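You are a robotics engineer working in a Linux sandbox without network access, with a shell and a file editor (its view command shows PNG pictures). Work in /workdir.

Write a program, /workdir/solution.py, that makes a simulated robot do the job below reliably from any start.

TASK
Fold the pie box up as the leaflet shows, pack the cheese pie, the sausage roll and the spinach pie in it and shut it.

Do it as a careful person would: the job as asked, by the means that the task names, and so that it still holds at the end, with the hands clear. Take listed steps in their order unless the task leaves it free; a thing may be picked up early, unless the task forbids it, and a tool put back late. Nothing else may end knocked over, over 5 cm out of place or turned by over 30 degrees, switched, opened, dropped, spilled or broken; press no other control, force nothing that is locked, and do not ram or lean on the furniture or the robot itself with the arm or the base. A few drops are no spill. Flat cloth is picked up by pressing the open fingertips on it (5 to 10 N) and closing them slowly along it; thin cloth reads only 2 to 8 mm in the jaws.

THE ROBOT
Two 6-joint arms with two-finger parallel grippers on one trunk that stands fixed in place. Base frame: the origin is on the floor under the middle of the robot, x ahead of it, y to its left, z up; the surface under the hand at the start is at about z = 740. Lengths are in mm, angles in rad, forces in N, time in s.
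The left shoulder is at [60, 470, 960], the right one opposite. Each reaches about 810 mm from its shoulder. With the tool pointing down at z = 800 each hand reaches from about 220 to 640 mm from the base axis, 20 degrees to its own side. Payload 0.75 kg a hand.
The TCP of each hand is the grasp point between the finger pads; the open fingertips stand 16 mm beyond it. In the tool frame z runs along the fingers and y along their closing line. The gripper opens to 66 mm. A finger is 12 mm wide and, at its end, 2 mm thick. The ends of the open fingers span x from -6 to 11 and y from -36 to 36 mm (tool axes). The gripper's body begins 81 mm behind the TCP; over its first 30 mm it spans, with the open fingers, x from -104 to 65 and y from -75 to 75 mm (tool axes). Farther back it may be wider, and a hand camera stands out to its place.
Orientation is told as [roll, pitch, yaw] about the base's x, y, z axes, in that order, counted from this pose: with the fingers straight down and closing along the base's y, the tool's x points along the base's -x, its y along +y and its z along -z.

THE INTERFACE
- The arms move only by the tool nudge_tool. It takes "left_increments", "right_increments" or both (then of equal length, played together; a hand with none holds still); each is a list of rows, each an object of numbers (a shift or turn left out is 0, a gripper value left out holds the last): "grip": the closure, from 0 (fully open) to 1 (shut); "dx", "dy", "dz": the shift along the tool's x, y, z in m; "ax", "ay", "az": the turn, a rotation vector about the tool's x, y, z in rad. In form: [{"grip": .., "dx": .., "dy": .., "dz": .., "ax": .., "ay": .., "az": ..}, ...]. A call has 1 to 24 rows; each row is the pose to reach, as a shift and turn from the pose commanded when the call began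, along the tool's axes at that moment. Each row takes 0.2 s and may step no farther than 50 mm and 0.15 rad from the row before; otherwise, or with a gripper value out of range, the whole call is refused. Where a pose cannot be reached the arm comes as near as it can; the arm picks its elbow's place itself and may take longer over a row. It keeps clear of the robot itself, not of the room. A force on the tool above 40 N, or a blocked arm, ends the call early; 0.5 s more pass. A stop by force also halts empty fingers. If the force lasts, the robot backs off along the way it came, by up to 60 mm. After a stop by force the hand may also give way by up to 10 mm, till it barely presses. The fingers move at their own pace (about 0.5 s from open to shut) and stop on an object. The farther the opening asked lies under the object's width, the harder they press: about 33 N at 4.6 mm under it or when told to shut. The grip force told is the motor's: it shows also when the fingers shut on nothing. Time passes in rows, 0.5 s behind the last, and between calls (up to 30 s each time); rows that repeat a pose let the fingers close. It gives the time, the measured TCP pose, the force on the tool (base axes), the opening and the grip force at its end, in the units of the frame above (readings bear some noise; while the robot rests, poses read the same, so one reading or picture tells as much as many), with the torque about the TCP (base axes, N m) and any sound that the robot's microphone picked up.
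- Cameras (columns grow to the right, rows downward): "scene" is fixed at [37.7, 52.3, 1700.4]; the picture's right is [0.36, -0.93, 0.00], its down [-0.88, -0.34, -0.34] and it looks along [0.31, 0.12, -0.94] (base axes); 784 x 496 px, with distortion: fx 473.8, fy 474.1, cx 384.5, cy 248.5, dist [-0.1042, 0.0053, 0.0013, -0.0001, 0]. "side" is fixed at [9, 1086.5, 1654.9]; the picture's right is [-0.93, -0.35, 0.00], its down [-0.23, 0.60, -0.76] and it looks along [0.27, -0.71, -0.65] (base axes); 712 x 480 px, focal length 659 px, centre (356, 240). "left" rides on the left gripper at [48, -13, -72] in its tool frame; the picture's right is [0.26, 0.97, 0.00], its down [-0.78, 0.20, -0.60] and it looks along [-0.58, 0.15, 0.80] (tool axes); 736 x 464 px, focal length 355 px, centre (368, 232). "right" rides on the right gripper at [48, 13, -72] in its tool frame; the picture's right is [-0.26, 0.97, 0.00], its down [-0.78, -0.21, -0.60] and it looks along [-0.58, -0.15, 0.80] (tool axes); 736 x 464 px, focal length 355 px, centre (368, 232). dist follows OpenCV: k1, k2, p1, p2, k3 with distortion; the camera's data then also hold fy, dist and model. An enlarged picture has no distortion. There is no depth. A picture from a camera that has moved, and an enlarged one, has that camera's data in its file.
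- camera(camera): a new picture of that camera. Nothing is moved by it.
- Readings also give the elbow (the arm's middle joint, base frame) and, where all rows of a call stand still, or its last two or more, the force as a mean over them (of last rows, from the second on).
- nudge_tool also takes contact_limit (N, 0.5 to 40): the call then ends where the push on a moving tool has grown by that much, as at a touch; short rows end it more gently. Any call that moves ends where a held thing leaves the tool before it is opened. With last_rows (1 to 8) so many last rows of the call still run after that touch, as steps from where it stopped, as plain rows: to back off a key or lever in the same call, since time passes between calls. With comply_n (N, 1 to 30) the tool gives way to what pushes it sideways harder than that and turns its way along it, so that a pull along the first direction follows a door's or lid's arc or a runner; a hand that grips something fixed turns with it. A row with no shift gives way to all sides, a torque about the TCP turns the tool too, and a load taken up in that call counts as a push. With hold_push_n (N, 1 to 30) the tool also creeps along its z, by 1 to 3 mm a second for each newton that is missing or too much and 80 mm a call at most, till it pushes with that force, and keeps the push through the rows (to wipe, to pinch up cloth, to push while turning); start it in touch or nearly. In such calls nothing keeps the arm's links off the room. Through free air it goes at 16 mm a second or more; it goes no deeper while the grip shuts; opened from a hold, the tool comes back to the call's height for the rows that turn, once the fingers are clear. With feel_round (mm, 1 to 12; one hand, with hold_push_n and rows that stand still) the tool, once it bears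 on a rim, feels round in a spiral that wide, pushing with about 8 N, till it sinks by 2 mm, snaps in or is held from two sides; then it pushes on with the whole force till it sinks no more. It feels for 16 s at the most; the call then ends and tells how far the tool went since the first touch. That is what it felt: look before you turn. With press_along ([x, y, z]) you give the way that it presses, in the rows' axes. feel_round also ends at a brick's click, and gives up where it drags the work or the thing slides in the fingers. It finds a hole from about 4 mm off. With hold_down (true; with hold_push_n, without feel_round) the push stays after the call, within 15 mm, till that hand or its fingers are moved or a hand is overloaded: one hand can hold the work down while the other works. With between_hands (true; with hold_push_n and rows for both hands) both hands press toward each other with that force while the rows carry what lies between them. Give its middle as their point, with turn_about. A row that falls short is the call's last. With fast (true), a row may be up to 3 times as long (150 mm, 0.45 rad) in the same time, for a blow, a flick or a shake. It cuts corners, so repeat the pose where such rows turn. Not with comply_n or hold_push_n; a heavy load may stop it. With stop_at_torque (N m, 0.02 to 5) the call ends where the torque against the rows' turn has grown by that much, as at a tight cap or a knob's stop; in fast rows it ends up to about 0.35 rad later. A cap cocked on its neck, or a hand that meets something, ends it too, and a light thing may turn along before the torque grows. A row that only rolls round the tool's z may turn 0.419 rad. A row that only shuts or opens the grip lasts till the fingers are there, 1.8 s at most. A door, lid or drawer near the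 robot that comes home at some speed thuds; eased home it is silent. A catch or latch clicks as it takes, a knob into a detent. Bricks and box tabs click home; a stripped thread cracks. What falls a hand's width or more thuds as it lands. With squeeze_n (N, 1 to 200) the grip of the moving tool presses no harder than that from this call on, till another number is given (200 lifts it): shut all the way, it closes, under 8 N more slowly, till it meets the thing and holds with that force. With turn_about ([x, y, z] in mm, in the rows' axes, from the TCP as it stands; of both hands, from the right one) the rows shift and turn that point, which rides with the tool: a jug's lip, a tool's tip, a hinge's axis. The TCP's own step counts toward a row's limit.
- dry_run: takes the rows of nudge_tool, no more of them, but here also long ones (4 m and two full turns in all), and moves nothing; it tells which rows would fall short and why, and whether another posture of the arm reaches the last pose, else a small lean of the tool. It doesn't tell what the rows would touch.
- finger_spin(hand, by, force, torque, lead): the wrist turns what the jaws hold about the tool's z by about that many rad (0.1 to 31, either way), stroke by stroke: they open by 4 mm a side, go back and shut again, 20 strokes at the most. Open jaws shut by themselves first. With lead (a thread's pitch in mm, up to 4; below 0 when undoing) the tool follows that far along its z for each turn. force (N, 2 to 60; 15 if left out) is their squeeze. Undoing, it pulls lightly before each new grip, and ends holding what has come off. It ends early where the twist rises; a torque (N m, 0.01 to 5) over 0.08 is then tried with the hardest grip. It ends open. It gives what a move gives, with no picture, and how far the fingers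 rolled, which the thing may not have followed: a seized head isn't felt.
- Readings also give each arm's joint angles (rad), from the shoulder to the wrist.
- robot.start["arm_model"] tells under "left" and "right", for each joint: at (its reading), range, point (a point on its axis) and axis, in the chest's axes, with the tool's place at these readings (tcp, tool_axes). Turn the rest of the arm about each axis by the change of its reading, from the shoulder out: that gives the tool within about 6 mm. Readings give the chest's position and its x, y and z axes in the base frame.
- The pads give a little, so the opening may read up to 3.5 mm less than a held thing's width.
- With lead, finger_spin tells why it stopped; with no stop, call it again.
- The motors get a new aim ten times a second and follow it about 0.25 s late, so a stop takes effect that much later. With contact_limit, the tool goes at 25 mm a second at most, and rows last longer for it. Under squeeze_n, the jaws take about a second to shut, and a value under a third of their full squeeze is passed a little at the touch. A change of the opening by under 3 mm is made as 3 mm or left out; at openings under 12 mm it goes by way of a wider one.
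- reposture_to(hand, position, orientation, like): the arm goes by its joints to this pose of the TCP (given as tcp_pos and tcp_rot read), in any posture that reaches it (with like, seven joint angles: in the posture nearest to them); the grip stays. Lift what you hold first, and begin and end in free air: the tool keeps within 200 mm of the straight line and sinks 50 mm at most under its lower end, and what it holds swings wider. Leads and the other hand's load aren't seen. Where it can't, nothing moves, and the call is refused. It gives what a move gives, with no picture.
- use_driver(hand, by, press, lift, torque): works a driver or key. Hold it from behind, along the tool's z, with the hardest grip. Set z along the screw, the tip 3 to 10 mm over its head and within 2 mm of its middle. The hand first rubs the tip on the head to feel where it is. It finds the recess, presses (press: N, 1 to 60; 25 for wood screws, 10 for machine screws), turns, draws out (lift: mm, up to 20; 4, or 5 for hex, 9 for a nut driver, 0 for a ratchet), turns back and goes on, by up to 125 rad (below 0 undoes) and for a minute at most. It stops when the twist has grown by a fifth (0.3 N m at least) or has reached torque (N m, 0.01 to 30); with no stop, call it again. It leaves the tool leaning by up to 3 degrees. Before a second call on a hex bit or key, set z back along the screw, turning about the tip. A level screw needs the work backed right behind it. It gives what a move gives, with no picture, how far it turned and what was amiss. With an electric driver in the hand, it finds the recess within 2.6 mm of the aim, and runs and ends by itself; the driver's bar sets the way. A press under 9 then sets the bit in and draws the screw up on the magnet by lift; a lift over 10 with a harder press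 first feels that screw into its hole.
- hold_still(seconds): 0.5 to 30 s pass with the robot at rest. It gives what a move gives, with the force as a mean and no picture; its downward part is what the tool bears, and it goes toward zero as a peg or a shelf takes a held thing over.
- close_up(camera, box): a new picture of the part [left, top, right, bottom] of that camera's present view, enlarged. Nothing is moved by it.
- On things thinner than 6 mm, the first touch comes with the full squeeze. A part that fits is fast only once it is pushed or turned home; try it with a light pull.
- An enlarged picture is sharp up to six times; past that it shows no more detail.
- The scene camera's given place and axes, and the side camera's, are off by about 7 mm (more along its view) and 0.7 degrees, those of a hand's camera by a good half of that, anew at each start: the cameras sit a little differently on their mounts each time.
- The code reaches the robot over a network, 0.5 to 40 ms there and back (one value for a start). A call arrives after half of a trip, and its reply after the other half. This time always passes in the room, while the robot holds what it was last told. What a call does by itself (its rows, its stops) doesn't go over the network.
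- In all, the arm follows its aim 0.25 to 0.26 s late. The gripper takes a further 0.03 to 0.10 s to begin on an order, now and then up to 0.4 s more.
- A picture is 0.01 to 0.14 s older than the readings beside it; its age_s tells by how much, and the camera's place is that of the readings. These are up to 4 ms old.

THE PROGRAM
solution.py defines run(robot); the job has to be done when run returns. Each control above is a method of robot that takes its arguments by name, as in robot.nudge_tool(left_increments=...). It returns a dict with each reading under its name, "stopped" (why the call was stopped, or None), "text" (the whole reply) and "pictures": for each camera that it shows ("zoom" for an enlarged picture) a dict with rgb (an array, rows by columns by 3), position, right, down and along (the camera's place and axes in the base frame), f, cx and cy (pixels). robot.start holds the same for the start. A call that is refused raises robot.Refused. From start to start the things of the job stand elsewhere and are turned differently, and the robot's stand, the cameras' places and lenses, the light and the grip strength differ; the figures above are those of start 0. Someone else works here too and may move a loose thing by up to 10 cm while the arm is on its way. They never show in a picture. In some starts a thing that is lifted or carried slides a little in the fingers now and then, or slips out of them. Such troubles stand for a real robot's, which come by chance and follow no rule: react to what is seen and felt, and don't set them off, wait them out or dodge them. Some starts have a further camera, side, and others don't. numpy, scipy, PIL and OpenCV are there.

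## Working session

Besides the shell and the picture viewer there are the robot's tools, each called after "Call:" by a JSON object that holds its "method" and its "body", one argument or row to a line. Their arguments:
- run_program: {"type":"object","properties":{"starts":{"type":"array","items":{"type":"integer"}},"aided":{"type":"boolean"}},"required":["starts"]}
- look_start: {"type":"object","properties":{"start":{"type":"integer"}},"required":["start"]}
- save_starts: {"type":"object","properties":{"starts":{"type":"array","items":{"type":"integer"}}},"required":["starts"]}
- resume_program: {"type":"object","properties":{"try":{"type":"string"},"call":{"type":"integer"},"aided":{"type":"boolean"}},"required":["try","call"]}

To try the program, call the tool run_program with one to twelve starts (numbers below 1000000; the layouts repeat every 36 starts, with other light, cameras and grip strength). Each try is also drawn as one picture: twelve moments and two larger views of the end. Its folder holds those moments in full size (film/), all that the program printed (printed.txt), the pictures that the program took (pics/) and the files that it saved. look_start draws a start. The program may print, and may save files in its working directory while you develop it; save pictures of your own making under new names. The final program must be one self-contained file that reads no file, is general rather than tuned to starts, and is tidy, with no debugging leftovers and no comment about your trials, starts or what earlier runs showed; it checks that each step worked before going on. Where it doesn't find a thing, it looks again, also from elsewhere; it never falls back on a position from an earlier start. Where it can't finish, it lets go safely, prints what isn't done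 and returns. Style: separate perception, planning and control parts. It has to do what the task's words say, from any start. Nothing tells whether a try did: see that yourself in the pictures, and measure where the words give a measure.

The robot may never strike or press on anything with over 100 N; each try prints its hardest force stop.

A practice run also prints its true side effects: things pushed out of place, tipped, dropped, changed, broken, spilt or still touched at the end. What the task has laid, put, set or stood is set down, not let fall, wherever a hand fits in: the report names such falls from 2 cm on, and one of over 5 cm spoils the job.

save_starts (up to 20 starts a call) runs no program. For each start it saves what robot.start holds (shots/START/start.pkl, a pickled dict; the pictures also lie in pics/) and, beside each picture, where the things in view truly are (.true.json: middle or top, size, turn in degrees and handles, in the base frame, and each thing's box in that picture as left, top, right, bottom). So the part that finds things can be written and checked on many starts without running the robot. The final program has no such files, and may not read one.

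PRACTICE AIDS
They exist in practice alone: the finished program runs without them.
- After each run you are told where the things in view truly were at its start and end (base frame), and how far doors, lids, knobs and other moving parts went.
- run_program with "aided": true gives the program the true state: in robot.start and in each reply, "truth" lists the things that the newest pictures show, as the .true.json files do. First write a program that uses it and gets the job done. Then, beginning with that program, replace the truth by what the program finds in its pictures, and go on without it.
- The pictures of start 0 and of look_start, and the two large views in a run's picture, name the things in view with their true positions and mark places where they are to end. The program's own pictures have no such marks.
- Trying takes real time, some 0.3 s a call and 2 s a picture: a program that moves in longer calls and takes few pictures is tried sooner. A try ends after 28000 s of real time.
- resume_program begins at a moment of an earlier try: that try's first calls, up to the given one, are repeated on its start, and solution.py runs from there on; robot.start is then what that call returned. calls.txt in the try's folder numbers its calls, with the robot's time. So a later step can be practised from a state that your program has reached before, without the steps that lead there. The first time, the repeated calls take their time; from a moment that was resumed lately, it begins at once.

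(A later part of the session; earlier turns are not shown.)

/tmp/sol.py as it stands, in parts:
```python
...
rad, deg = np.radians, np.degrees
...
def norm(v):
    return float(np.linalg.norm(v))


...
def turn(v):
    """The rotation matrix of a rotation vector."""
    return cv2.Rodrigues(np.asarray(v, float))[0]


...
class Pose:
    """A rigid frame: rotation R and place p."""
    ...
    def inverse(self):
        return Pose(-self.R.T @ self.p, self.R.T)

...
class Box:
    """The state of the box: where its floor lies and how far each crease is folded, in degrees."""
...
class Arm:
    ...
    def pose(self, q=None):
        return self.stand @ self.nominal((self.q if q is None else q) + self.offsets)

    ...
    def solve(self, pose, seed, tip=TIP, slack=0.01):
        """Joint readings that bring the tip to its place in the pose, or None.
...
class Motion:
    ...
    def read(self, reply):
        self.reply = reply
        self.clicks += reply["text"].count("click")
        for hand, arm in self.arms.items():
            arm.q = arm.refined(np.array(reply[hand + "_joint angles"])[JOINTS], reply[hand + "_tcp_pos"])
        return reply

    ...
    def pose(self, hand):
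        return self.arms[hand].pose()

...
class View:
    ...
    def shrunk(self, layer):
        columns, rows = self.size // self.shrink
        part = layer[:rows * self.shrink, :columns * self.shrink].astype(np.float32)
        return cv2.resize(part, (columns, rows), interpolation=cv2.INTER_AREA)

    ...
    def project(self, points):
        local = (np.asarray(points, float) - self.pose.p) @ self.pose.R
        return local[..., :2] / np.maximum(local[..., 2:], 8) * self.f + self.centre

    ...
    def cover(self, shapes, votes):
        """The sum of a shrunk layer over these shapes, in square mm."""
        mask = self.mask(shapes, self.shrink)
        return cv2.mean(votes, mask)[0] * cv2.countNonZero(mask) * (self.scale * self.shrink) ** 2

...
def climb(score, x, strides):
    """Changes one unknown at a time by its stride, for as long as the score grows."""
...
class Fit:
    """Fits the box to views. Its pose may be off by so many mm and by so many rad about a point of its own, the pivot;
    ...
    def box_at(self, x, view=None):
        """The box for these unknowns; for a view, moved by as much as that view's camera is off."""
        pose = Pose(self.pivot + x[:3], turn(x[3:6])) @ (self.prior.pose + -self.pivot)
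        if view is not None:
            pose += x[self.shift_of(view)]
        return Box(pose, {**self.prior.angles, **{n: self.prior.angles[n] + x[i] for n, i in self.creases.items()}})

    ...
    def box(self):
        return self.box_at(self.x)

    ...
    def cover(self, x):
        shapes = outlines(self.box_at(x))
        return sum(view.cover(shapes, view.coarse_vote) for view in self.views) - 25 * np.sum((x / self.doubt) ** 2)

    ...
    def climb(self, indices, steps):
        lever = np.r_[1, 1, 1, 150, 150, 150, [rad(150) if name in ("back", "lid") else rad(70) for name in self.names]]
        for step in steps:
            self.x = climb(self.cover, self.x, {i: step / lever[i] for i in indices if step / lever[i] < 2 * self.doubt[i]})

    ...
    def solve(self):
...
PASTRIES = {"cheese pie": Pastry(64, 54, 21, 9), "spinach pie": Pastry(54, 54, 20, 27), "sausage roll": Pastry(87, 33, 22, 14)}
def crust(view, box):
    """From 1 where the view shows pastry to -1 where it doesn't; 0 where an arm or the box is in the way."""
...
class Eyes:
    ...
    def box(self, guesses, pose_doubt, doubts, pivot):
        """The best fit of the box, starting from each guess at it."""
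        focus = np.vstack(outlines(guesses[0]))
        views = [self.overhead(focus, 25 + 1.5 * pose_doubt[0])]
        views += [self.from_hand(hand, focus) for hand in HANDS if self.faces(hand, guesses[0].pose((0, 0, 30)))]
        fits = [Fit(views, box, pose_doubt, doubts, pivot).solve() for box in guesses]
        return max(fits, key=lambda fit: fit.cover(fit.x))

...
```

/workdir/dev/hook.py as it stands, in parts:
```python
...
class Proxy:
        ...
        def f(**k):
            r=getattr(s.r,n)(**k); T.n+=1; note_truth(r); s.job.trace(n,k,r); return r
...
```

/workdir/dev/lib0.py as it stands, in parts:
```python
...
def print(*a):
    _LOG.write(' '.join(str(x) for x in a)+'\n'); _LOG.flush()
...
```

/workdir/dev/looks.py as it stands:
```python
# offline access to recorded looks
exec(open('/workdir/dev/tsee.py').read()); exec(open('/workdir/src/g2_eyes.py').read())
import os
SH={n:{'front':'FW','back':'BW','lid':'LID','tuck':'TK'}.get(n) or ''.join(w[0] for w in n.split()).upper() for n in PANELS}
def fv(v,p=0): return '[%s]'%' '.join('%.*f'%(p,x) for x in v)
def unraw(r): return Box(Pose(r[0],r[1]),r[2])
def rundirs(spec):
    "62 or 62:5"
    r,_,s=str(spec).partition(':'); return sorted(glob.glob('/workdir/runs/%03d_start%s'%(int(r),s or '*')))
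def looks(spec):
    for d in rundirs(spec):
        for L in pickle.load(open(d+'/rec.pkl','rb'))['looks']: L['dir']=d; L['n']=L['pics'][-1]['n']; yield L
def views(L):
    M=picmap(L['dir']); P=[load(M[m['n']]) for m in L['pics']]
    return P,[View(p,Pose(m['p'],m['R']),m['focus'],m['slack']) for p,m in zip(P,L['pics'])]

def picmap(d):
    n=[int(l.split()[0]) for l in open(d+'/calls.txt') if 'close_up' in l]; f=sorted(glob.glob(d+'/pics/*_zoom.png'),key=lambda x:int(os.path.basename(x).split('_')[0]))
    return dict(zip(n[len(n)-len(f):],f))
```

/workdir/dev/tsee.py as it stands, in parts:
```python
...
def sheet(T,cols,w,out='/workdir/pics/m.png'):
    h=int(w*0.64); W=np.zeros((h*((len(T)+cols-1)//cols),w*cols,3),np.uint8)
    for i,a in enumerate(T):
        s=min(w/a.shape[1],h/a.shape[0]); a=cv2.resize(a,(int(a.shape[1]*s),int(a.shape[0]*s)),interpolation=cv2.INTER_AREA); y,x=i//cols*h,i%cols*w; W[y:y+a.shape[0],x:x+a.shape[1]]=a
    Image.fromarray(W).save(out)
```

Call:
{"method": "run_program", "body": {
  "starts": [11,12,13,14,15,16],
  "aided": true
}}

```text
start 11: the program ran to its end; ended at 902 s after 515 calls; force stops 0; side effects: none; picture: runs/070_start11/film.png
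truly, at the start (base frame, mm): pie box middle [345.0, 310.0, 741.0], turned -81.0 degrees; cheese pie middle [367.0, -141.0, 754.0], turned -70.0 degrees; pie box inside top [349.0, 310.0, 742.0], turned -81.0 degrees; sausage roll middle [450.0, -110.0, 755.0], turned -70.0 degrees; spinach pie middle [533.0, -79.0, 754.0], turned -70.0 degrees; pie box back wall middle [435.0, 324.0, 741.0], turned to -0.0 degrees (shut 90.0, open 0.0); pie box left back ear middle [415.0, 437.0, 741.0], turned to 0.0 degrees (shut 90.0, open 0.0); pastry tray middle [450.0, -110.0, 744.0], turned -70.0 degrees; pie box lid middle [523.0, 338.0, 741.0], turned to -0.0 degrees (shut 90.0, open 0.0); pie box left lid wing middle [508.0, 443.0, 741.0], turned to 0.0 degrees (shut 90.0, open 0.0); pie box right inner wall middle [375.0, 121.0, 741.0], turned to 0.0 degrees (shut 90.0, open 0.0); pie box left outer wall middle [326.0, 431.0, 741.0], turned to -0.0 degrees (shut 90.0, open 0.0); pie box left wall top middle [321.0, 465.0, 741.0], turned to 0.0 degrees (shut 90.0, open 0.0); pie box right wall top middle [370.0, 154.0, 741.0], turned to 0.0 degrees (shut 90.0, open 0.0); pie box right back ear middle [451.0, 211.0, 741.0], turned to 0.0 degrees (shut 90.0, open 0.0); pie box left inner wall middle [315.0, 498.0, 741.0], turned to 0.0 degrees (shut 90.0, open 0.0)
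truly, at the end (base frame, mm): pie box middle [378.0, 150.0, 741.0], turned -86.0 degrees; cheese pie middle [391.0, 199.0, 752.0], turned 4.0 degrees; pie box inside top [382.0, 150.0, 742.0], turned -86.0 degrees; sausage roll middle [387.0, 149.0, 753.0], turned 5.0 degrees; spinach pie middle [411.0, 102.0, 752.0], turned -169.0 degrees; dehumidifier fan middle [530.0, -540.0, 910.0], turned to -0.0 degrees (shut 0.0, open 360.0); dehumidifier switch middle [402.0, -720.0, 915.0], turned to -0.0 degrees (shut 0.0, open 56.0); pie box left wall top middle [372.0, 238.0, 805.0], turned to 89.1 degrees (shut 90.0, open 0.0); pie box left outer wall middle [372.0, 241.0, 773.0], turned to 89.6 degrees (shut 90.0, open 0.0); pie box left lid wing middle [372.0, 232.0, 779.0], turned to 90.5 degrees (shut 90.0, open 0.0); pie box left front ear middle [339.0, 236.0, 772.0], turned to 89.5 degrees (shut 90.0, open 0.0); pie box left inner wall middle [372.0, 236.0, 774.0], turned to 90.3 degrees (shut 90.0, open 0.0); pie box left back ear middle [404.0, 241.0, 771.0], turned to 89.5 degrees (shut 90.0, open 0.0); pie box lid middle [379.0, 150.0, 803.0], turned to 91.2 degrees (shut 90.0, open 0.0); pie box front wall middle [320.0, 145.0, 773.0], turned to 89.4 degrees (shut 90.0, open 0.0); pie box tuck flap middle [322.0, 146.0, 772.0], turned to 88.4 degrees (shut 90.0, open 0.0)
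truly, parts that move: pie box back wall turns from 90 (shut) to 0 (open) degrees: -0 at the start, -0 to 148 on the way, 90.9 at the end; pie box left back ear turns from 90 (shut) to 0 (open) degrees: 0 at the start, -27.5 to 154.6 on the way, 89.5 at the end; pie box lid turns from 90 (shut) to 0 (open) degrees: -0 at the start, -0.9 to 91.2 on the way, 91.2 at the end; pie box left lid wing turns from 90 (shut) to 0 (open) degrees: 0 at the start, 0 to 152.9 on the way, 90.5 at the end; pie box right inner wall turns from 90 (shut) to 0 (open) degrees: 0 at the start, 0 to 107 on the way, 88.8 at the end; pie box left outer wall turns from 90 (shut) to 0 (open) degrees: -0 at the start, -0.6 to 90.4 on the way, 89.6 at the end; pie box left wall top turns from 90 (shut) to 0 (open) degrees: 0 at the start, -0.2 to 103.7 on the way, 89.1 at the end; pie box right wall top turns from 90 (shut) to 0 (open) degrees: 0 at the start, -0.2 to 102.8 on the way, 90.6 at the end
The box is folded, packed and shut.

start 12: the program ran to its end; ended at 904 s after 524 calls; force stops 0; side effects: none; picture: runs/070_start12/film.png
truly, at the start (base frame, mm): pie box middle [372.0, 92.0, 741.0], turned -66.0 degrees; cheese pie middle [406.0, -177.0, 756.0], turned -169.0 degrees; pie box inside top [375.0, 94.0, 742.0], turned -66.0 degrees; sausage roll middle [422.0, -263.0, 756.0], turned -169.0 degrees; spinach pie middle [439.0, -349.0, 754.0], turned -169.0 degrees; pastry tray middle [422.0, -263.0, 745.0], turned -169.0 degrees; pie box front wall middle [290.0, 55.0, 741.0], turned to 0.0 degrees (shut 90.0, open 0.0); pie box left front ear middle [243.0, 160.0, 741.0], turned to 0.0 degrees (shut 90.0, open 0.0); pie box right front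 ear middle [338.0, -48.0, 741.0], turned to 0.0 degrees (shut 90.0, open 0.0); pie box left outer wall middle [321.0, 204.0, 741.0], turned to 0.0 degrees (shut 90.0, open 0.0); pie box right outer wall middle [423.0, -19.0, 741.0], turned to 0.1 degrees (shut 90.0, open 0.0); pie box right inner wall middle [451.0, -81.0, 741.0], turned to -0.1 degrees (shut 90.0, open 0.0); dehumidifier fan middle [530.0, -690.0, 910.0], turned to -0.0 degrees (shut 0.0, open 360.0); pie box left wall top middle [307.0, 236.0, 741.0], turned to -0.0 degrees (shut 90.0, open 0.0); pie box right wall top middle [437.0, -51.0, 741.0], turned to -0.2 degrees (shut 90.0, open 0.0); pie box back wall middle [454.0, 130.0, 741.0], turned to -0.1 degrees (shut 90.0, open 0.0)
truly, at the end (base frame, mm): pie box middle [385.0, 154.0, 741.0], turned -84.0 degrees; cheese pie middle [404.0, 206.0, 752.0], turned 6.0 degrees; pie box inside top [389.0, 155.0, 742.0], turned -84.0 degrees; sausage roll middle [389.0, 153.0, 753.0], turned 6.0 degrees; spinach pie middle [418.0, 109.0, 752.0], turned 4.0 degrees; pie box left wall top middle [375.0, 242.0, 805.0], turned to 88.8 degrees (shut 90.0, open 0.0); pie box left outer wall middle [375.0, 245.0, 773.0], turned to 89.6 degrees (shut 90.0, open 0.0); pie box left lid wing middle [375.0, 236.0, 779.0], turned to 89.3 degrees (shut 90.0, open 0.0); pie box left front ear middle [343.0, 239.0, 772.0], turned to 89.5 degrees (shut 90.0, open 0.0); dehumidifier fan middle [530.0, -690.0, 910.0], turned to -0.0 degrees (shut 0.0, open 360.0); pie box left inner wall middle [376.0, 239.0, 774.0], turned to 90.6 degrees (shut 90.0, open 0.0); pie box left back ear middle [407.0, 246.0, 771.0], turned to 89.5 degrees (shut 90.0, open 0.0); pastry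 tray middle [417.0, -261.0, 744.0], turned -167.0 degrees; pie box lid middle [385.0, 154.0, 803.0], turned to 90.3 degrees (shut 90.0, open 0.0); pie box tuck flap middle [328.0, 148.0, 773.0], turned to 89.3 degrees (shut 90.0, open 0.0); pie box front wall middle [326.0, 148.0, 773.0], turned to 89.2 degrees (shut 90.0, open 0.0)
truly, parts that move: pie box front wall turns from 90 (shut) to 0 (open) degrees: 0 at the start, 0 to 143.4 on the way, 89.2 at the end; pie box left front ear turns from 90 (shut) to 0 (open) degrees: 0 at the start, -27.1 to 152 on the way, 89.5 at the end; pie box right front ear turns from 90 (shut) to 0 (open) degrees: 0 at the start, -6.4 to 148.9 on the way, 89.5 at the end; pie box left outer wall turns from 90 (shut) to 0 (open) degrees: 0 at the start, -0.3 to 90.4 on the way, 89.6 at the end; pie box right outer wall turns from 90 (shut) to 0 (open) degrees: 0.1 at the start, -2.2 to 90.4 on the way, 89.6 at the end; pie box right inner wall turns from 90 (shut) to 0 (open) degrees: -0.1 at the start, -0.1 to 107.6 on the way, 91.5 at the end; dehumidifier fan turns from 0 (shut) to 360 (open) degrees: -0 at the start, -0 to -0 on the way, -0 at the end; pie box left wall top turns from 90 (shut) to 0 (open) degrees: -0 at the start, -0.2 to 102.7 on the way, 88.8 at the end
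The box is folded, packed and shut.

start 13: the program ran to its end; ended at 924 s after 539 calls; force stops 0; side effects: none; picture: runs/070_start13/film.png
truly, at the start (base frame, mm): pie box middle [361.0, 277.0, 741.0], turned -72.0 degrees; cheese pie middle [384.0, -72.0, 754.0], turned 161.0 degrees; pie box inside top [365.0, 278.0, 742.0], turned -72.0 degrees; sausage roll middle [354.0, -155.0, 755.0], turned 161.0 degrees; spinach pie middle [325.0, -238.0, 754.0], turned 161.0 degrees; pie box right outer wall middle [398.0, 159.0, 741.0], turned to -0.0 degrees (shut 90.0, open 0.0); pie box right front ear middle [311.0, 141.0, 741.0], turned to -0.0 degrees (shut 90.0, open 0.0); pie box right wall top middle [409.0, 127.0, 741.0], turned to 0.0 degrees (shut 90.0, open 0.0); pie box front wall middle [275.0, 250.0, 741.0], turned to 0.0 degrees (shut 90.0, open 0.0); pie box right back ear middle [480.0, 194.0, 741.0], turned to 0.0 degrees (shut 90.0, open 0.0); pie box right inner wall middle [419.0, 95.0, 741.0], turned to 0.0 degrees (shut 90.0, open 0.0); pie box back wall middle [448.0, 304.0, 741.0], turned to -0.0 degrees (shut 90.0, open 0.0); pastry tray middle [354.0, -155.0, 744.0], turned 161.0 degrees; pie box left outer wall middle [324.0, 394.0, 741.0], turned to -0.0 degrees (shut 90.0, open 0.0); pie box right lid wing middle [566.0, 230.0, 741.0], turned to 0.0 degrees (shut 90.0, open 0.0); pie box left front ear middle [242.0, 359.0, 741.0], turned to -0.0 degrees (shut 90.0, open 0.0)
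truly, at the end (base frame, mm): pie box middle [385.0, 150.0, 741.0], turned -86.0 degrees; cheese pie middle [402.0, 201.0, 752.0], turned 3.0 degrees; pie box inside top [389.0, 150.0, 742.0], turned -86.0 degrees; sausage roll middle [383.0, 149.0, 753.0], turned 5.0 degrees; spinach pie middle [415.0, 105.0, 752.0], turned -43.0 degrees; dehumidifier fan middle [530.0, -590.0, 910.0], turned to -0.0 degrees (shut 0.0, open 360.0); pie box left wall top middle [379.0, 239.0, 805.0], turned to 88.9 degrees (shut 90.0, open 0.0); pie box left outer wall middle [379.0, 241.0, 773.0], turned to 89.6 degrees (shut 90.0, open 0.0); pie box left front ear middle [347.0, 236.0, 772.0], turned to 89.5 degrees (shut 90.0, open 0.0); pie box left lid wing middle [379.0, 232.0, 779.0], turned to 91.8 degrees (shut 90.0, open 0.0); pie box left inner wall middle [380.0, 236.0, 774.0], turned to 90.5 degrees (shut 90.0, open 0.0); pie box left back ear middle [411.0, 241.0, 771.0], turned to 89.5 degrees (shut 90.0, open 0.0); dehumidifier switch middle [402.0, -770.0, 915.0], turned to -0.0 degrees (shut 0.0, open 56.0); pie box lid middle [385.0, 150.0, 803.0], turned to 90.9 degrees (shut 90.0, open 0.0); pie box front wall middle [327.0, 146.0, 773.0], turned to 89.2 degrees (shut 90.0, open 0.0); pie box tuck flap middle [329.0, 146.0, 772.0], turned to 88.7 degrees (shut 90.0, open 0.0)
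truly, parts that move: pie box right outer wall turns from 90 (shut) to 0 (open) degrees: -0 at the start, -0 to 90.4 on the way, 89.6 at the end; pie box right front ear turns from 90 (shut) to 0 (open) degrees: -0 at the start, -6.4 to 147.6 on the way, 89.5 at the end; pie box right wall top turns from 90 (shut) to 0 (open) degrees: 0 at the start, -0.3 to 91 on the way, 86.4 at the end; pie box front wall turns from 90 (shut) to 0 (open) degrees: 0 at the start, 0 to 143.3 on the way, 89.2 at the end; pie box right back ear turns from 90 (shut) to 0 (open) degrees: 0 at the start, -19.2 to 158 on the way, 89.5 at the end; pie box right inner wall turns from 90 (shut) to 0 (open) degrees: 0 at the start, -0.4 to 104.9 on the way, 92.9 at the end; pie box back wall turns from 90 (shut) to 0 (open) degrees: -0 at the start, -0 to 147.1 on the way, 91.1 at the end; pie box left outer wall turns from 90 (shut) to 0 (open) degrees: -0 at the start, -0.7 to 90.4 on the way, 89.6 at the end
Could not fold the right back ear in: the box has not come along
The box is folded, packed and shut.

start 14: the program ran to its end; ended at 878 s after 514 calls; force stops 0; side effects: none; picture: runs/070_start14/film.png
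truly, at the start (base frame, mm): pie box middle [307.0, 180.0, 741.0], turned -98.0 degrees; cheese pie middle [378.0, -101.0, 754.0], turned -114.0 degrees; pie box inside top [311.0, 179.0, 742.0], turned -98.0 degrees; sausage roll middle [459.0, -136.0, 755.0], turned -114.0 degrees; spinach pie middle [540.0, -172.0, 754.0], turned -114.0 degrees; pastry tray middle [459.0, -136.0, 744.0], turned -114.0 degrees; pie box back wall middle [397.0, 167.0, 741.0], turned to -0.0 degrees (shut 90.0, open 0.0); pie box right outer wall middle [291.0, 58.0, 741.0], turned to -0.0 degrees (shut 90.0, open 0.0); pie box right back ear middle [380.0, 54.0, 741.0], turned to 0.0 degrees (shut 90.0, open 0.0); pie box right wall top middle [286.0, 24.0, 741.0], turned to 0.0 degrees (shut 90.0, open 0.0); pie box right inner wall middle [282.0, -10.0, 741.0], turned to 0.0 degrees (shut 90.0, open 0.0); pie box front wall middle [218.0, 192.0, 741.0], turned to 0.0 degrees (shut 90.0, open 0.0); pie box right front ear middle [204.0, 78.0, 741.0], turned to -0.0 degrees (shut 90.0, open 0.0); pie box lid middle [486.0, 155.0, 741.0], turned to -0.0 degrees (shut 90.0, open 0.0); pie box right lid wing middle [473.0, 49.0, 741.0], turned to 0.0 degrees (shut 90.0, open 0.0); pie box left back ear middle [411.0, 281.0, 741.0], turned to 0.0 degrees (shut 90.0, open 0.0)
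truly, at the end (base frame, mm): pie box middle [384.0, 145.0, 741.0], turned -87.0 degrees; cheese pie middle [405.0, 195.0, 752.0], turned 3.0 degrees; pie box inside top [388.0, 145.0, 742.0], turned -87.0 degrees; sausage roll middle [392.0, 143.0, 753.0], turned 4.0 degrees; spinach pie middle [413.0, 97.0, 752.0], turned 132.0 degrees; dehumidifier fan middle [480.0, -590.0, 910.0], turned to -0.0 degrees (shut 0.0, open 360.0); pie box left wall top middle [379.0, 233.0, 805.0], turned to 88.1 degrees (shut 90.0, open 0.0); pie box left outer wall middle [379.0, 235.0, 773.0], turned to 89.6 degrees (shut 90.0, open 0.0); pie box left front ear middle [346.0, 231.0, 772.0], turned to 89.5 degrees (shut 90.0, open 0.0); pie box left lid wing middle [378.0, 227.0, 779.0], turned to 90.3 degrees (shut 90.0, open 0.0); pie box left inner wall middle [379.0, 230.0, 774.0], turned to 91.3 degrees (shut 90.0, open 0.0); pie box left back ear middle [411.0, 235.0, 771.0], turned to 89.5 degrees (shut 90.0, open 0.0); pie box lid middle [384.0, 145.0, 803.0], turned to 90.4 degrees (shut 90.0, open 0.0); pie box tuck flap middle [327.0, 141.0, 773.0], turned to 89.2 degrees (shut 90.0, open 0.0); pie box front wall middle [325.0, 141.0, 773.0], turned to 89.3 degrees (shut 90.0, open 0.0); pie box back wall middle [442.0, 148.0, 773.0], turned to 91.1 degrees (shut 90.0, open 0.0)
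truly, parts that move: pie box back wall turns from 90 (shut) to 0 (open) degrees: -0 at the start, -0 to 147 on the way, 91.1 at the end; pie box right outer wall turns from 90 (shut) to 0 (open) degrees: -0 at the start, -3.2 to 90.4 on the way, 89.6 at the end; pie box right back ear turns from 90 (shut) to 0 (open) degrees: 0 at the start, -6.7 to 155.3 on the way, 89.5 at the end; pie box right wall top turns from 90 (shut) to 0 (open) degrees: 0 at the start, -0.2 to 102.5 on the way, 89.1 at the end; pie box right inner wall turns from 90 (shut) to 0 (open) degrees: 0 at the start, -0.2 to 106.1 on the way, 90.3 at the end; pie box front wall turns from 90 (shut) to 0 (open) degrees: 0 at the start, 0 to 143.2 on the way, 89.3 at the end; pie box right front ear turns from 90 (shut) to 0 (open) degrees: -0 at the start, -6.4 to 152.1 on the way, 89.5 at the end; pie box lid turns from 90 (shut) to 0 (open) degrees: -0 at the start, -2.1 to 90.4 on the way, 90.4 at the end
The box is folded, packed and shut.

start 15: the program ran to its end; ended at 897 s after 504 calls; force stops 0; side effects: none; picture: runs/070_start15/film.png
truly, at the start (base frame, mm): pie box middle [361.0, 146.0, 741.0], turned -85.0 degrees; cheese pie middle [493.0, -272.0, 754.0], turned 73.0 degrees; pie box inside top [365.0, 146.0, 742.0], turned -85.0 degrees; sausage roll middle [409.0, -246.0, 755.0], turned 73.0 degrees; spinach pie middle [324.0, -221.0, 754.0], turned 73.0 degrees; pastry tray middle [409.0, -246.0, 744.0], turned 73.0 degrees; pie box front wall middle [271.0, 138.0, 741.0], turned to 0.0 degrees (shut 90.0, open 0.0); pie box right outer wall middle [372.0, 23.0, 741.0], turned to -0.0 degrees (shut 90.0, open 0.0); pie box right front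 ear middle [283.0, 24.0, 741.0], turned to -0.0 degrees (shut 90.0, open 0.0); pie box right wall top middle [375.0, -11.0, 741.0], turned to 0.0 degrees (shut 90.0, open 0.0); pie box back wall middle [452.0, 153.0, 741.0], turned to -0.0 degrees (shut 90.0, open 0.0); pie box right back ear middle [460.0, 39.0, 741.0], turned to 0.0 degrees (shut 90.0, open 0.0); pie box right inner wall middle [378.0, -45.0, 741.0], turned to 0.0 degrees (shut 90.0, open 0.0); pie box left outer wall middle [351.0, 268.0, 741.0], turned to -0.0 degrees (shut 90.0, open 0.0); pie box left front ear middle [263.0, 252.0, 741.0], turned to -0.0 degrees (shut 90.0, open 0.0); pie box left back ear middle [440.0, 267.0, 741.0], turned to 0.0 degrees (shut 90.0, open 0.0)
truly, at the end (base frame, mm): pie box middle [366.0, 151.0, 741.0], turned -86.0 degrees; cheese pie middle [384.0, 201.0, 752.0], turned -176.0 degrees; pie box inside top [370.0, 151.0, 742.0], turned -86.0 degrees; sausage roll middle [373.0, 151.0, 753.0], turned -175.0 degrees; spinach pie middle [397.0, 103.0, 752.0], turned -119.0 degrees; pie box left wall top middle [360.0, 240.0, 805.0], turned to 88.0 degrees (shut 90.0, open 0.0); pie box left outer wall middle [360.0, 242.0, 773.0], turned to 89.6 degrees (shut 90.0, open 0.0); pie box left lid wing middle [359.0, 232.0, 780.0], turned to 92.0 degrees (shut 90.0, open 0.0); dehumidifier fan middle [530.0, -690.0, 910.0], turned to -0.0 degrees (shut 0.0, open 360.0); pie box left front ear middle [327.0, 237.0, 772.0], turned to 89.5 degrees (shut 90.0, open 0.0); pie box left inner wall middle [360.0, 237.0, 774.0], turned to 91.3 degrees (shut 90.0, open 0.0); pie box left back ear middle [392.0, 242.0, 771.0], turned to 89.5 degrees (shut 90.0, open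 0.0); pastry tray middle [409.0, -246.0, 744.0], turned 73.0 degrees; pie box lid middle [366.0, 151.0, 804.0], turned to 90.5 degrees (shut 90.0, open 0.0); pie box tuck flap middle [309.0, 147.0, 773.0], turned to 89.2 degrees (shut 90.0, open 0.0); pie box front wall middle [307.0, 147.0, 773.0], turned to 89.4 degrees (shut 90.0, open 0.0)
truly, parts that move: pie box front wall turns from 90 (shut) to 0 (open) degrees: 0 at the start, 0 to 144.2 on the way, 89.4 at the end; pie box right outer wall turns from 90 (shut) to 0 (open) degrees: -0 at the start, -2.5 to 90.4 on the way, 89.6 at the end; pie box right front ear turns from 90 (shut) to 0 (open) degrees: -0 at the start, -7 to 153.9 on the way, 89.5 at the end; pie box right wall top turns from 90 (shut) to 0 (open) degrees: 0 at the start, -0.2 to 103.4 on the way, 90.2 at the end; pie box back wall turns from 90 (shut) to 0 (open) degrees: -0 at the start, -0 to 148.1 on the way, 90.8 at the end; pie box right back ear turns from 90 (shut) to 0 (open) degrees: 0 at the start, -21.4 to 155.4 on the way, 89.5 at the end; pie box right inner wall turns from 90 (shut) to 0 (open) degrees: 0 at the start, 0 to 103.8 on the way, 89.2 at the end; pie box left outer wall turns from 90 (shut) to 0 (open) degrees: -0 at the start, -0.6 to 90.4 on the way, 89.6 at the end
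The box is folded, packed and shut.

start 16: the program ran to its end; ended at 903 s after 516 calls; force stops 0; side effects: pb cheese broken; picture: runs/070_start16/film.png
truly, at the start (base frame, mm): pie box middle [308.0, 130.0, 741.0], turned -88.0 degrees; cheese pie middle [277.0, -251.0, 754.0], turned -101.0 degrees; pie box inside top [312.0, 130.0, 742.0], turned -88.0 degrees; sausage roll middle [363.0, -268.0, 755.0], turned -101.0 degrees; spinach pie middle [449.0, -284.0, 754.0], turned -101.0 degrees; pastry tray middle [363.0, -268.0, 744.0], turned -101.0 degrees; pie box right inner wall middle [316.0, -61.0, 741.0], turned to 0.0 degrees (shut 90.0, open 0.0); pie box right outer wall middle [313.0, 7.0, 741.0], turned to -0.0 degrees (shut 90.0, open 0.0); pie box right front ear middle [224.0, 12.0, 741.0], turned to -0.0 degrees (shut 90.0, open 0.0); pie box right wall top middle [315.0, -27.0, 741.0], turned to 0.0 degrees (shut 90.0, open 0.0); pie box front wall middle [218.0, 126.0, 741.0], turned to 0.0 degrees (shut 90.0, open 0.0); pie box right back ear middle [402.0, 19.0, 741.0], turned to 0.0 degrees (shut 90.0, open 0.0); pie box back wall middle [398.0, 134.0, 741.0], turned to -0.0 degrees (shut 90.0, open 0.0); pie box right lid wing middle [494.0, 31.0, 741.0], turned to 0.0 degrees (shut 90.0, open 0.0); pie box left front ear middle [214.0, 240.0, 741.0], turned to -0.0 degrees (shut 90.0, open 0.0); pie box left outer wall middle [303.0, 253.0, 741.0], turned to -0.0 degrees (shut 90.0, open 0.0)
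truly, at the end (base frame, mm): pie box middle [386.0, 150.0, 741.0], turned -86.0 degrees; cheese pie middle [406.0, 202.0, 750.0], turned 4.0 degrees; pie box inside top [390.0, 150.0, 742.0], turned -86.0 degrees; sausage roll middle [393.0, 150.0, 753.0], turned 4.0 degrees; spinach pie middle [419.0, 103.0, 752.0], turned 69.0 degrees; pie box left wall top middle [379.0, 238.0, 805.0], turned to 88.8 degrees (shut 90.0, open 0.0); pie box left lid wing middle [377.0, 227.0, 791.0], turned to 100.7 degrees (shut 90.0, open 0.0); pie box left outer wall middle [379.0, 240.0, 773.0], turned to 89.6 degrees (shut 90.0, open 0.0); pie box left front ear middle [346.0, 236.0, 772.0], turned to 89.5 degrees (shut 90.0, open 0.0); pie box left inner wall middle [379.0, 235.0, 774.0], turned to 90.5 degrees (shut 90.0, open 0.0); pie box left back ear middle [412.0, 240.0, 772.0], turned to 89.5 degrees (shut 90.0, open 0.0); pastry tray middle [363.0, -267.0, 744.0], turned -101.0 degrees; dehumidifier fan middle [480.0, -740.0, 910.0], turned to -0.0 degrees (shut 0.0, open 360.0); pie box lid middle [388.0, 150.0, 814.0], turned to 81.3 degrees (shut 90.0, open 0.0); pie box tuck flap middle [330.0, 146.0, 795.0], turned to 96.5 degrees (shut 90.0, open 0.0); pie box front wall middle [327.0, 145.0, 773.0], turned to 89.4 degrees (shut 90.0, open 0.0)
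truly, parts that move: pie box right inner wall turns from 90 (shut) to 0 (open) degrees: 0 at the start, 0 to 107.5 on the way, 89.3 at the end; pie box right outer wall turns from 90 (shut) to 0 (open) degrees: -0 at the start, -4.4 to 90.4 on the way, 89.6 at the end; pie box right front ear turns from 90 (shut) to 0 (open) degrees: -0 at the start, -6.8 to 155.1 on the way, 89.5 at the end; pie box right wall top turns from 90 (shut) to 0 (open) degrees: 0 at the start, -0.1 to 103.1 on the way, 90 at the end; pie box front wall turns from 90 (shut) to 0 (open) degrees: 0 at the start, 0 to 144.1 on the way, 89.4 at the end; pie box right back ear turns from 90 (shut) to 0 (open) degrees: 0 at the start, -21.4 to 157.5 on the way, 89.5 at the end; pie box back wall turns from 90 (shut) to 0 (open) degrees: -0 at the start, -0 to 148.1 on the way, 89.4 at the end; pie box right lid wing turns from 90 (shut) to 0 (open) degrees: 0 at the start, -1.6 to 151.4 on the way, 89.7 at the end
Not done: shut the lid
```

```bash
cd /workdir && ./ov 70; ./st 70:16 "pack the (ch|sa)" 2 | grep -v "tilt[0-9]* FW~0 BW~0$" | cut -c1-130; grep -a "^== pack\|^== fold the lid\|^== shut" runs/070_start16/log.txt | cut -c1-170;  ./st 70:16 "shut" 1 | cut -c1-150
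```

```text
070_start11: The box is folded, packed and shut.
END t902 cpu59 box(378,150,-86) FW=89 BW=91 LID=91 TK=88 LW=90 RW=92 ch[-48 16 12]/-90/0 sa[2 9 13]/-89/0 sp[50 30 12]/-83/0
070_start12: The box is folded, packed and shut.
END t904 cpu59 box(385,154,-84) FW=89 BW=91 LID=90 TK=89 LW=89 RW=89 ch[-50 24 12]/-90/0 sa[1 4 13]/-90/0 sp[48 28 12]/88/0
070_start13: The box is folded, packed and shut.
!! fold the right back ear in: the box has not come along carry<fold_ear
END t924 cpu63 box(385,150,-86) FW=89 BW=91 LID=91 TK=89 LW=92 RW=91 ch[-50 21 12]/89/0 sa[1 -2 13]/-89/0 sp[47 27 12]/43/0
070_start14: The box is folded, packed and shut.
END t878 cpu59 box(384,145,-87) FW=89 BW=91 LID=90 TK=89 LW=90 RW=91 ch[-49 24 12]/-90/0 sa[2 8 13]/-89/0 sp[49 26 12]/39/0
070_start15: The box is folded, packed and shut.
END t896 cpu59 box(366,151,-86) FW=89 BW=91 LID=90 TK=89 LW=92 RW=91 ch[-49 21 12]/-90/0 sa[0 7 13]/-89/0 sp[50 28 12]/-33/0
070_start16: Not done: shut the lid
END t903 cpu61 box(386,150,-86) FW=89 BW=89 LID=81 TK=96 LW=101 RW=90 ch[-50 24 10]/-90/0 sa[0 7 13]/-90/0 sp[49 30 12]/-25/0
070_start16
== pack the cheese pie  #322 t562 cpu39 box(410,152,-72) FW=88 BW=88
 #323 r[92 -0 32] w28 F[1 -2 -0] box(410,152,-72) 
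 #325 r[519 -187 268] w28 F[-0 4 0] box(410,152,-72) FW=89 BW=89
 #331 l[-87 1 43] w6 F[2 0 3] box(412,151,-72) 
 #332 l[-91 1 44] w6 F[-3 6 4] box(354,100,-3) 
 #336 l[-90 2 44] w28 F[1 -1 0] box(353,99,-3) 
  spot #342 cheese pie scene [-4 -2] hand [-4 -2] -1
 #355 r[-46 22 18] w58 F[-4 -8 2] box(349,98,-4) 
 #356 r[-22 8 98] w58 F[0 2 -2] box(348,97,-4) 
== pack the sausage roll  #379 t646 cpu45 box(348,97,-4) FW=89 BW=89 ch[-47 24 12]/-90/0 sp[47 23 12]/-26/0
  spot #383 sausage roll scene [-3 -0] hand [-5 -3] -1
== pack the cheese pie  #322 t562 cpu39 box(410,152,-72) FW=88 BW=88 
== pack the spinach pie  #359 t618 cpu43 box(348,97,-4) FW=89 BW=89 ch[-47 24 12]/-90/0
== pack the sausage roll  #379 t646 cpu45 box(348,97,-4) FW=89 BW=89 ch[-47 24 12]/-90/0 sp[47 23 12]/-26/0
== fold the lid's left wing  #400 t678 cpu46 box(348,97,-4) FW=89 BW=89 ch[-55 24 12]/86/0 sa[-1 3 13]/-90/0 sp[47 23 12]/-26/0
== fold the lid's tuck  #438 t748 cpu50 box(385,152,-86) FW=90 BW=90 LW=93 ch[-54 23 12]/86/0 sa[0 3 13]/-90/0 sp[49 25 12]/-25/0
== fold the lid's right wing  #451 t765 cpu52 box(382,153,-85) FW=90 BW=90 TK=63 LW=93 ch[-54 23 12]/86/0 sa[-1 3 13]/-90/0 sp[48 25 12]/-26/0
== shut the lid  #479 t810 cpu55 box(394,152,-86) FW=90 BW=90 TK=62 LW=93 RW=90 ch[-53 19 12]/89/0 sa[0 5 13]/-89/0 sp[49 28 12]/-24/0
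== shut the lid  #502 t864 cpu58 box(385,150,-86) FW=89 BW=90 LID=79 TK=98 LW=95 RW=90 ch[-53 23 11]/89/0 sa[-1 7 13]/-90/0 sp[48 30 12]/-25/0
070_start16
== shut the lid  #479 t810 cpu55 box(394,152,-86) FW=90 BW=90 TK=62 LW=93 RW=90 ch[-53 19 12]/89/0 sa[0 5 13]/-89/0 sp[49 28 12]/-24/0
 #485 l[-10 38 183] w60 F[5 6 0] box(394,152,-86) BW=91 LID=7 TK=72 
 #486 l[-10 11 163] w60 F[5 6 1] box(394,152,-86) LID=13 TK=90 
 #487 l[-9 -12 135] w54 F[3 4 2] box(393,152,-85) LID=30 TK=97 
 #488 l[-9 -12 133] w46 F[-3 -1 2] box(385,151,-86) LID=34 TK=99 
 #489 l[-9 -13 124] w39 F[2 2 1] box(384,151,-86) LID=39 TK=115 
 #490 l[-8 -18 113] w36 F[3 1 1] box(385,151,-86) LID=46 TK=123 
 #491 l[-8 -23 103] w36 F[4 2 1] box(385,151,-85) LID=54 TK=124 
 #492 l[-9 -28 90] w37 F[1 0 4] box(387,151,-86) LID=63 TK=122 
 #493 l[-10 -35 91] w52 F[-3 -1 2] box(387,151,-86) FW=89 TK=105 
 #494 l[-10 -42 87] w62 F[-3 -2 1] box(385,151,-86) LID=68 TK=104 
 #495 l[-10 -44 83] w61 F[-4 -4 5] box(384,151,-86) LID=76 TK=101 
 #496 l[-9 -45 79] w61 F[-6 -5 14] box(386,150,-86) LID=81 TK=98 
 #497 box(386,150,-86) LID=84 TK=95 LW=96 
 #498 l[-13 -46 129] w62 F[-1 0 -3] box(385,150,-86) BW=90 LID=79 TK=98 LW=95 
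```

```bash
cd /workdir && for d in runs/070_start*; do echo $d; grep -a "^== pack\|^== fold the lid's left\|^== shut\|^END" $d/log.txt | sed 's/ #.*box([^)]*)//; s/[FBT][A-Z]*=[-0-9]* //g' | tail -n +3 | cut -c1-140;  awk '/^== fold the lid.s left/{p=1} p' $d/log.txt | grep -a "^  look.*\] [A-Z]"; done
```

```text
runs/070_start11
== pack the sausage roll  ch[-47 26 12]/89/0 sp[51 26 12]/-84/0
== fold the lid's left wing  ch[-47 26 12]/89/0 sa[3 6 13]/-90/0 sp[51 26 12]/-84/0
== shut the lid  LW=90 RW=92 ch[-48 24 12]/-90/0 sa[1 7 13]/-89/0 sp[50 28 12]/-83/0
END t902 cpu59 box(378,150,-86) LID=91 LW=90 RW=92 ch[-48 16 12]/-90/0 sa[2 9 13]/-89/0 sp[50 30 12]/-83/0
  look #512 v2 ag0.75/341 2.1s d[-4 -4 1] r[0 0 0] LID-5 
runs/070_start12
== pack the sausage roll  ch[-46 24 12]/89/0 sp[50 26 12]/87/0
== fold the lid's left wing  ch[-47 24 12]/88/0 sa[3 2 13]/-90/0 sp[50 26 12]/87/0
== shut the lid  LW=89 RW=90 ch[-49 24 12]/89/0 sa[1 3 13]/-90/0 sp[48 28 12]/88/0
END t904 cpu59 box(385,154,-84) LID=90 LW=89 RW=89 ch[-50 24 12]/-90/0 sa[1 4 13]/-90/0 sp[48 28 12]/88/0
  look #521 v2 ag0.84/381 2.0s d[3 5 2] r[0 0 -0] TK-4 
runs/070_start13
== pack the sausage roll  ch[-47 21 12]/-90/0 sp[49 26 12]/42/0
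== fold the lid's left wing  ch[-47 21 12]/89/0 sa[3 -3 13]/-90/0 sp[49 26 12]/42/0
== shut the lid  LW=92 RW=91 ch[-50 21 12]/89/0 sa[2 -3 13]/-89/0 sp[47 26 12]/43/0
END t924 cpu63 box(385,150,-86) LID=91 LW=92 RW=91 ch[-50 21 12]/89/0 sa[1 -2 13]/-89/0 sp[47 27 12]/43/0
  look #444 v2 ag0.93/272 0.4s d[-1 -3 1] r[0 0 0] LID-5 
  look #485 v3 ag0.94/384 1.1s d[-1 -2 1] r[-0 -0 1] TK-5 
  look #536 v2 ag0.62/348 1.9s d[-1 -2 1] r[-1 -0 0] LID-4 
runs/070_start14
== pack the sausage roll  ch[-47 25 12]/-90/0 sp[49 23 12]/38/0
== fold the lid's left wing  ch[-48 25 12]/-90/0 sa[2 6 13]/-89/0 sp[49 23 12]/38/0
== shut the lid  LW=90 RW=91 ch[-48 25 12]/-90/0 sa[1 7 13]/-90/0 sp[49 25 12]/38/0
END t878 cpu59 box(384,145,-87) LID=90 LW=90 RW=91 ch[-49 24 12]/-90/0 sa[2 8 13]/-89/0 sp[49 26 12]/39/0
runs/070_start15
== pack the sausage roll  ch[-48 25 12]/-89/0 sp[49 25 12]/-33/0
== fold the lid's left wing  ch[-48 25 12]/-89/0 sa[1 5 13]/-89/0 sp[49 25 12]/-33/0
== shut the lid  LW=92 RW=91 ch[-48 24 12]/-90/0 sa[0 4 13]/-89/0 sp[50 24 12]/-33/0
END t896 cpu59 box(366,151,-86) LID=90 LW=92 RW=91 ch[-49 21 12]/-90/0 sa[0 7 13]/-89/0 sp[50 28 12]/-33/0
runs/070_start16
== pack the sausage roll  ch[-47 24 12]/-90/0 sp[47 23 12]/-26/0
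== fold the lid's left wing  ch[-55 24 12]/86/0 sa[-1 3 13]/-90/0 sp[47 23 12]/-26/0
== shut the lid  LW=93 RW=90 ch[-53 19 12]/89/0 sa[0 5 13]/-89/0 sp[49 28 12]/-24/0
== shut the lid  LID=79 LW=95 RW=90 ch[-53 23 11]/89/0 sa[-1 7 13]/-90/0 sp[48 30 12]/-25/0
END t903 cpu61 box(386,150,-86) LID=81 LW=101 RW=90 ch[-50 24 10]/-90/0 sa[0 7 13]/-90/0 sp[49 30 12]/-25/0
  look #513 v2 ag0.59/289 2.2s d[0 -3 3] r[0 0 -0] LW-7 
```

```bash
cd /workdir && cat > dev/inbox.py <<'EOF'
import sys
exec(open('/workdir/dev/looks.py').read())
B={'cheese pie':(-47,23),'spinach pie':(50,26),'sausage roll':(3,4)}
def refit(L,V,slack=None):
    if slack:
        for v in V[1:]: v.slack=slack
    return Fit(V,unraw(L['prior']),L['pose_doubt'],L['doubts'],L['pivot']).solve()
T=[]
for spec in sys.argv[1:]:
  by={}
  for L in looks(spec):
    if L['step'].startswith('pack the s'): by.setdefault((L['dir'],L['step']),[]).append(L)
  for (d,step),Ls in by.items():
    out=[]
    L=Ls[-2]; P,V=views(L); tb=unraw(L['truth']); f=refit(L,V,4); got=unraw(L['got']); hb=f.box_at(f.x,V[-1])
    tool=Pose(*L['arms']['right'][:2]); c=L['pies'][step[9:]]['centre']
    held=tool((0,0,12)); true=tb.pose.inverse()(c)[0]
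    out.append('u err: shared %+.1f hand %+.1f'%(true-got.pose.inverse()(held)[0],true-hb.pose.inverse()(held)[0]))
    L=Ls[-1]; P,V=views(L); f=refit(L,V,4); box=f.box_at(f.x,V[-1]); tb=unraw(L['truth']); v=V[-1]
    votes=v.shrunk(crust(v,box)); names=[n for n,t in L['pies'].items() if n in PASTRIES and norm(tb.pose.inverse()(t['centre']))<120]
    poses={n:box.pose@Pose((*B[n],2),turn((0,0,np.pi/2))) for n in names}
    def mv(n,x): return poses[n]@Pose((x[0],x[1],0),turn((0,0,x[2])))
    def score(x): return v.cover([mv(n,y)(PASTRIES[n].points) for n,y in zip(names,x.reshape(-1,3))],votes)-0.1*np.sum((x.reshape(-1,3)*(1,1,30))**2)
    x=np.zeros(3*len(names))
    for s in (8,4,2,1,.5): x=climb(score,x,{i:s/(30 if i%3==2 else 1) for i in range(len(x))})
    im=P[-1]['rgb'].copy()
    for n,y in zip(names,x.reshape(-1,3)):
        p=mv(n,y); t=L['pies'][n]; sh=[p(PASTRIES[n].points)]
        out.append('%s %s %+.0f s%.2f'%(n[:2],fv(box.pose.inverse()(p.p)[:2]-tb.pose.inverse()(t['centre'])[:2],1),0 if n[1]=='p' else (deg(Box(p).yaw-box.yaw+tb.yaw)-t['yaw']+90)%180-90,v.cover(sh,votes)/v.cover(sh,np.ones_like(votes))))
        cv2.polylines(im,[cv2.convexHull(np.int32(v.project(sh[0])))],True,(0,255,0),1)
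    print(d[-7:],step[9:11],*out,sep=' | ')
    if len(names)==3: T.append(im)
sheet(T,3,480,'/tmp/m.png')
EOF
python3 dev/inbox.py 70
```

```text
start11 | sp | u err: shared +0.1 hand -0.8 | ch [-3.1 -2.6] +1 s0.03 | sp [-2.7 -13.7] +0 s0.11
start11 | sa | u err: shared -0.5 hand -1.4 | ch [2.4 -2.1] +3 s0.73 | sa [-2.2 0.9] +4 s0.65 | sp [-0.7 -1.7] +0 s0.57Traceback (most recent call last):
  File "/workdir/dev/inbox.py", line 29, in <module>
    out.append('%s %s %+.0f s%.2f'%(n[:2],fv(box.pose.inverse()(p.p)[:2]-tb.pose.inverse()(t['centre'])[:2],1),0 if n[1]=='p' else (deg(Box(p).yaw-box.yaw+tb.yaw)-t['yaw']+90)%180-90,v.cover(sh,votes)/v.cover(sh,np.ones_like(votes))))
                                                                                                                                                                                       ~~~~~~~~~~~~~~~~~^~~~~~~~~~~~~~~~~~~~~~~~~~~~~~~~
ZeroDivisionError: float division by zero
```

View /tmp/m.png

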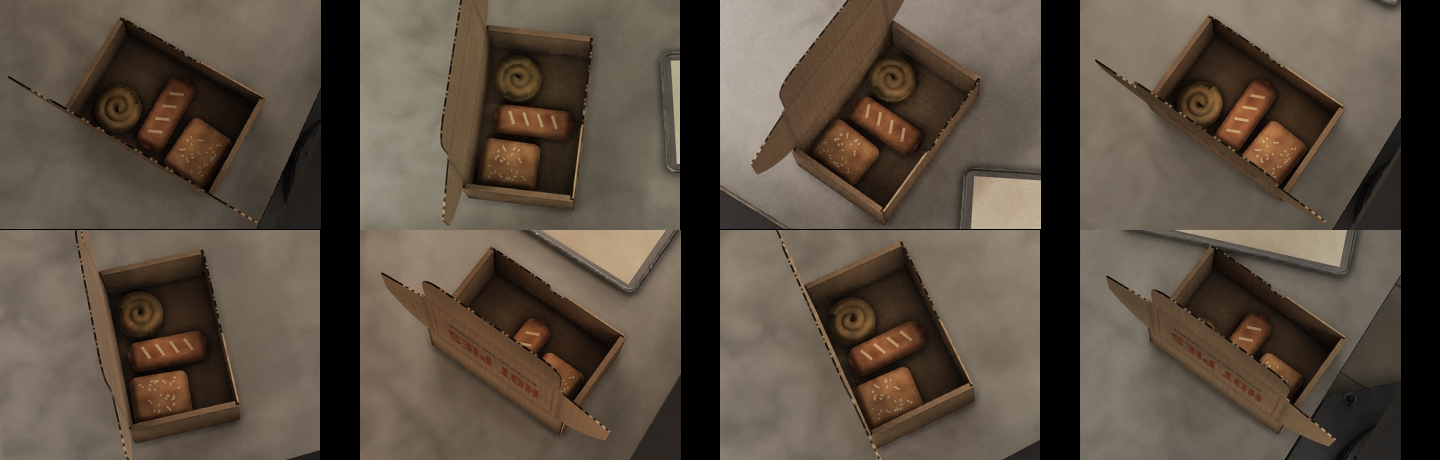

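```bash
cd /workdir && sed -i 's|/v.cover(sh,np.ones_like(votes))))|/(1+v.cover(sh,np.ones_like(votes)))))|; s|if len(names)==3: T.append(im)|T.append(im)|; s|sheet(T,3,480|sheet(T,4,360|' dev/inbox.py && python3 dev/inbox.py 70
```

```text
start11 | sp | u err: shared +0.1 hand -0.8 | ch [-3.1 -2.6] +1 s0.03 | sp [-2.7 -13.7] +0 s0.11
start11 | sa | u err: shared -0.5 hand -1.4 | ch [2.4 -2.1] +3 s0.73 | sa [-2.2 0.9] +4 s0.65 | sp [-0.7 -1.7] +0 s0.57
start12 | sp | u err: shared +2.6 hand +2.2 | ch [-0.6 -1.2] +1 s0.00 | sp [0.4 0.1] +0 s0.00
start12 | sa | u err: shared +2.7 hand +1.9 | ch [2.4 -0.7] +2 s0.71 | sa [-0.5 -3.6] +2 s0.59 | sp [-3.6 0.1] +0 s0.74
start13 | sp | u err: shared +0.1 hand +0.4 | ch [0.1 2.4] -0 s0.00 | sp [1.3 0.4] +0 s0.00
start13 | sa | u err: shared +0.7 hand +1.7 | ch [2.1 -2.1] +3 s0.78 | sa [-0.2 -3.2] +2 s0.69 | sp [-2.7 -1.6] +0 s0.79
start14 | sp | u err: shared +0.2 hand +1.1 | ch [0.4 -2.0] +0 s0.00 | sp [0.9 2.6] +0 s0.00
start14 | sa | u err: shared -1.1 hand -1.0 | ch [3.4 -1.9] +0 s0.84 | sa [-1.5 3.8] +3 s0.71 | sp [-5.1 -0.9] +0 s0.71
start15 | sp | u err: shared -1.6 hand -1.5 | ch [0.8 -1.7] -1 s0.00 | sp [0.6 1.5] +0 s0.00
start15 | sa | u err: shared -2.0 hand -2.1 | ch [2.8 -1.7] +3 s0.79 | sa [-1.6 3.4] +3 s0.67 | sp [0.6 -2.0] +0 s0.58
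start16 | sp | u err: shared -2.4 hand -1.5 | ch [-0.2 -0.8] +0 s0.00 | sp [2.5 2.6] +0 s0.00
start16 | sa | u err: shared -3.1 hand -3.4 | ch [1.8 -1.2] -4 s0.76 | sa [0.7 2.1] +0 s0.66 | sp [-3.0 -0.4] +0 s0.75
```

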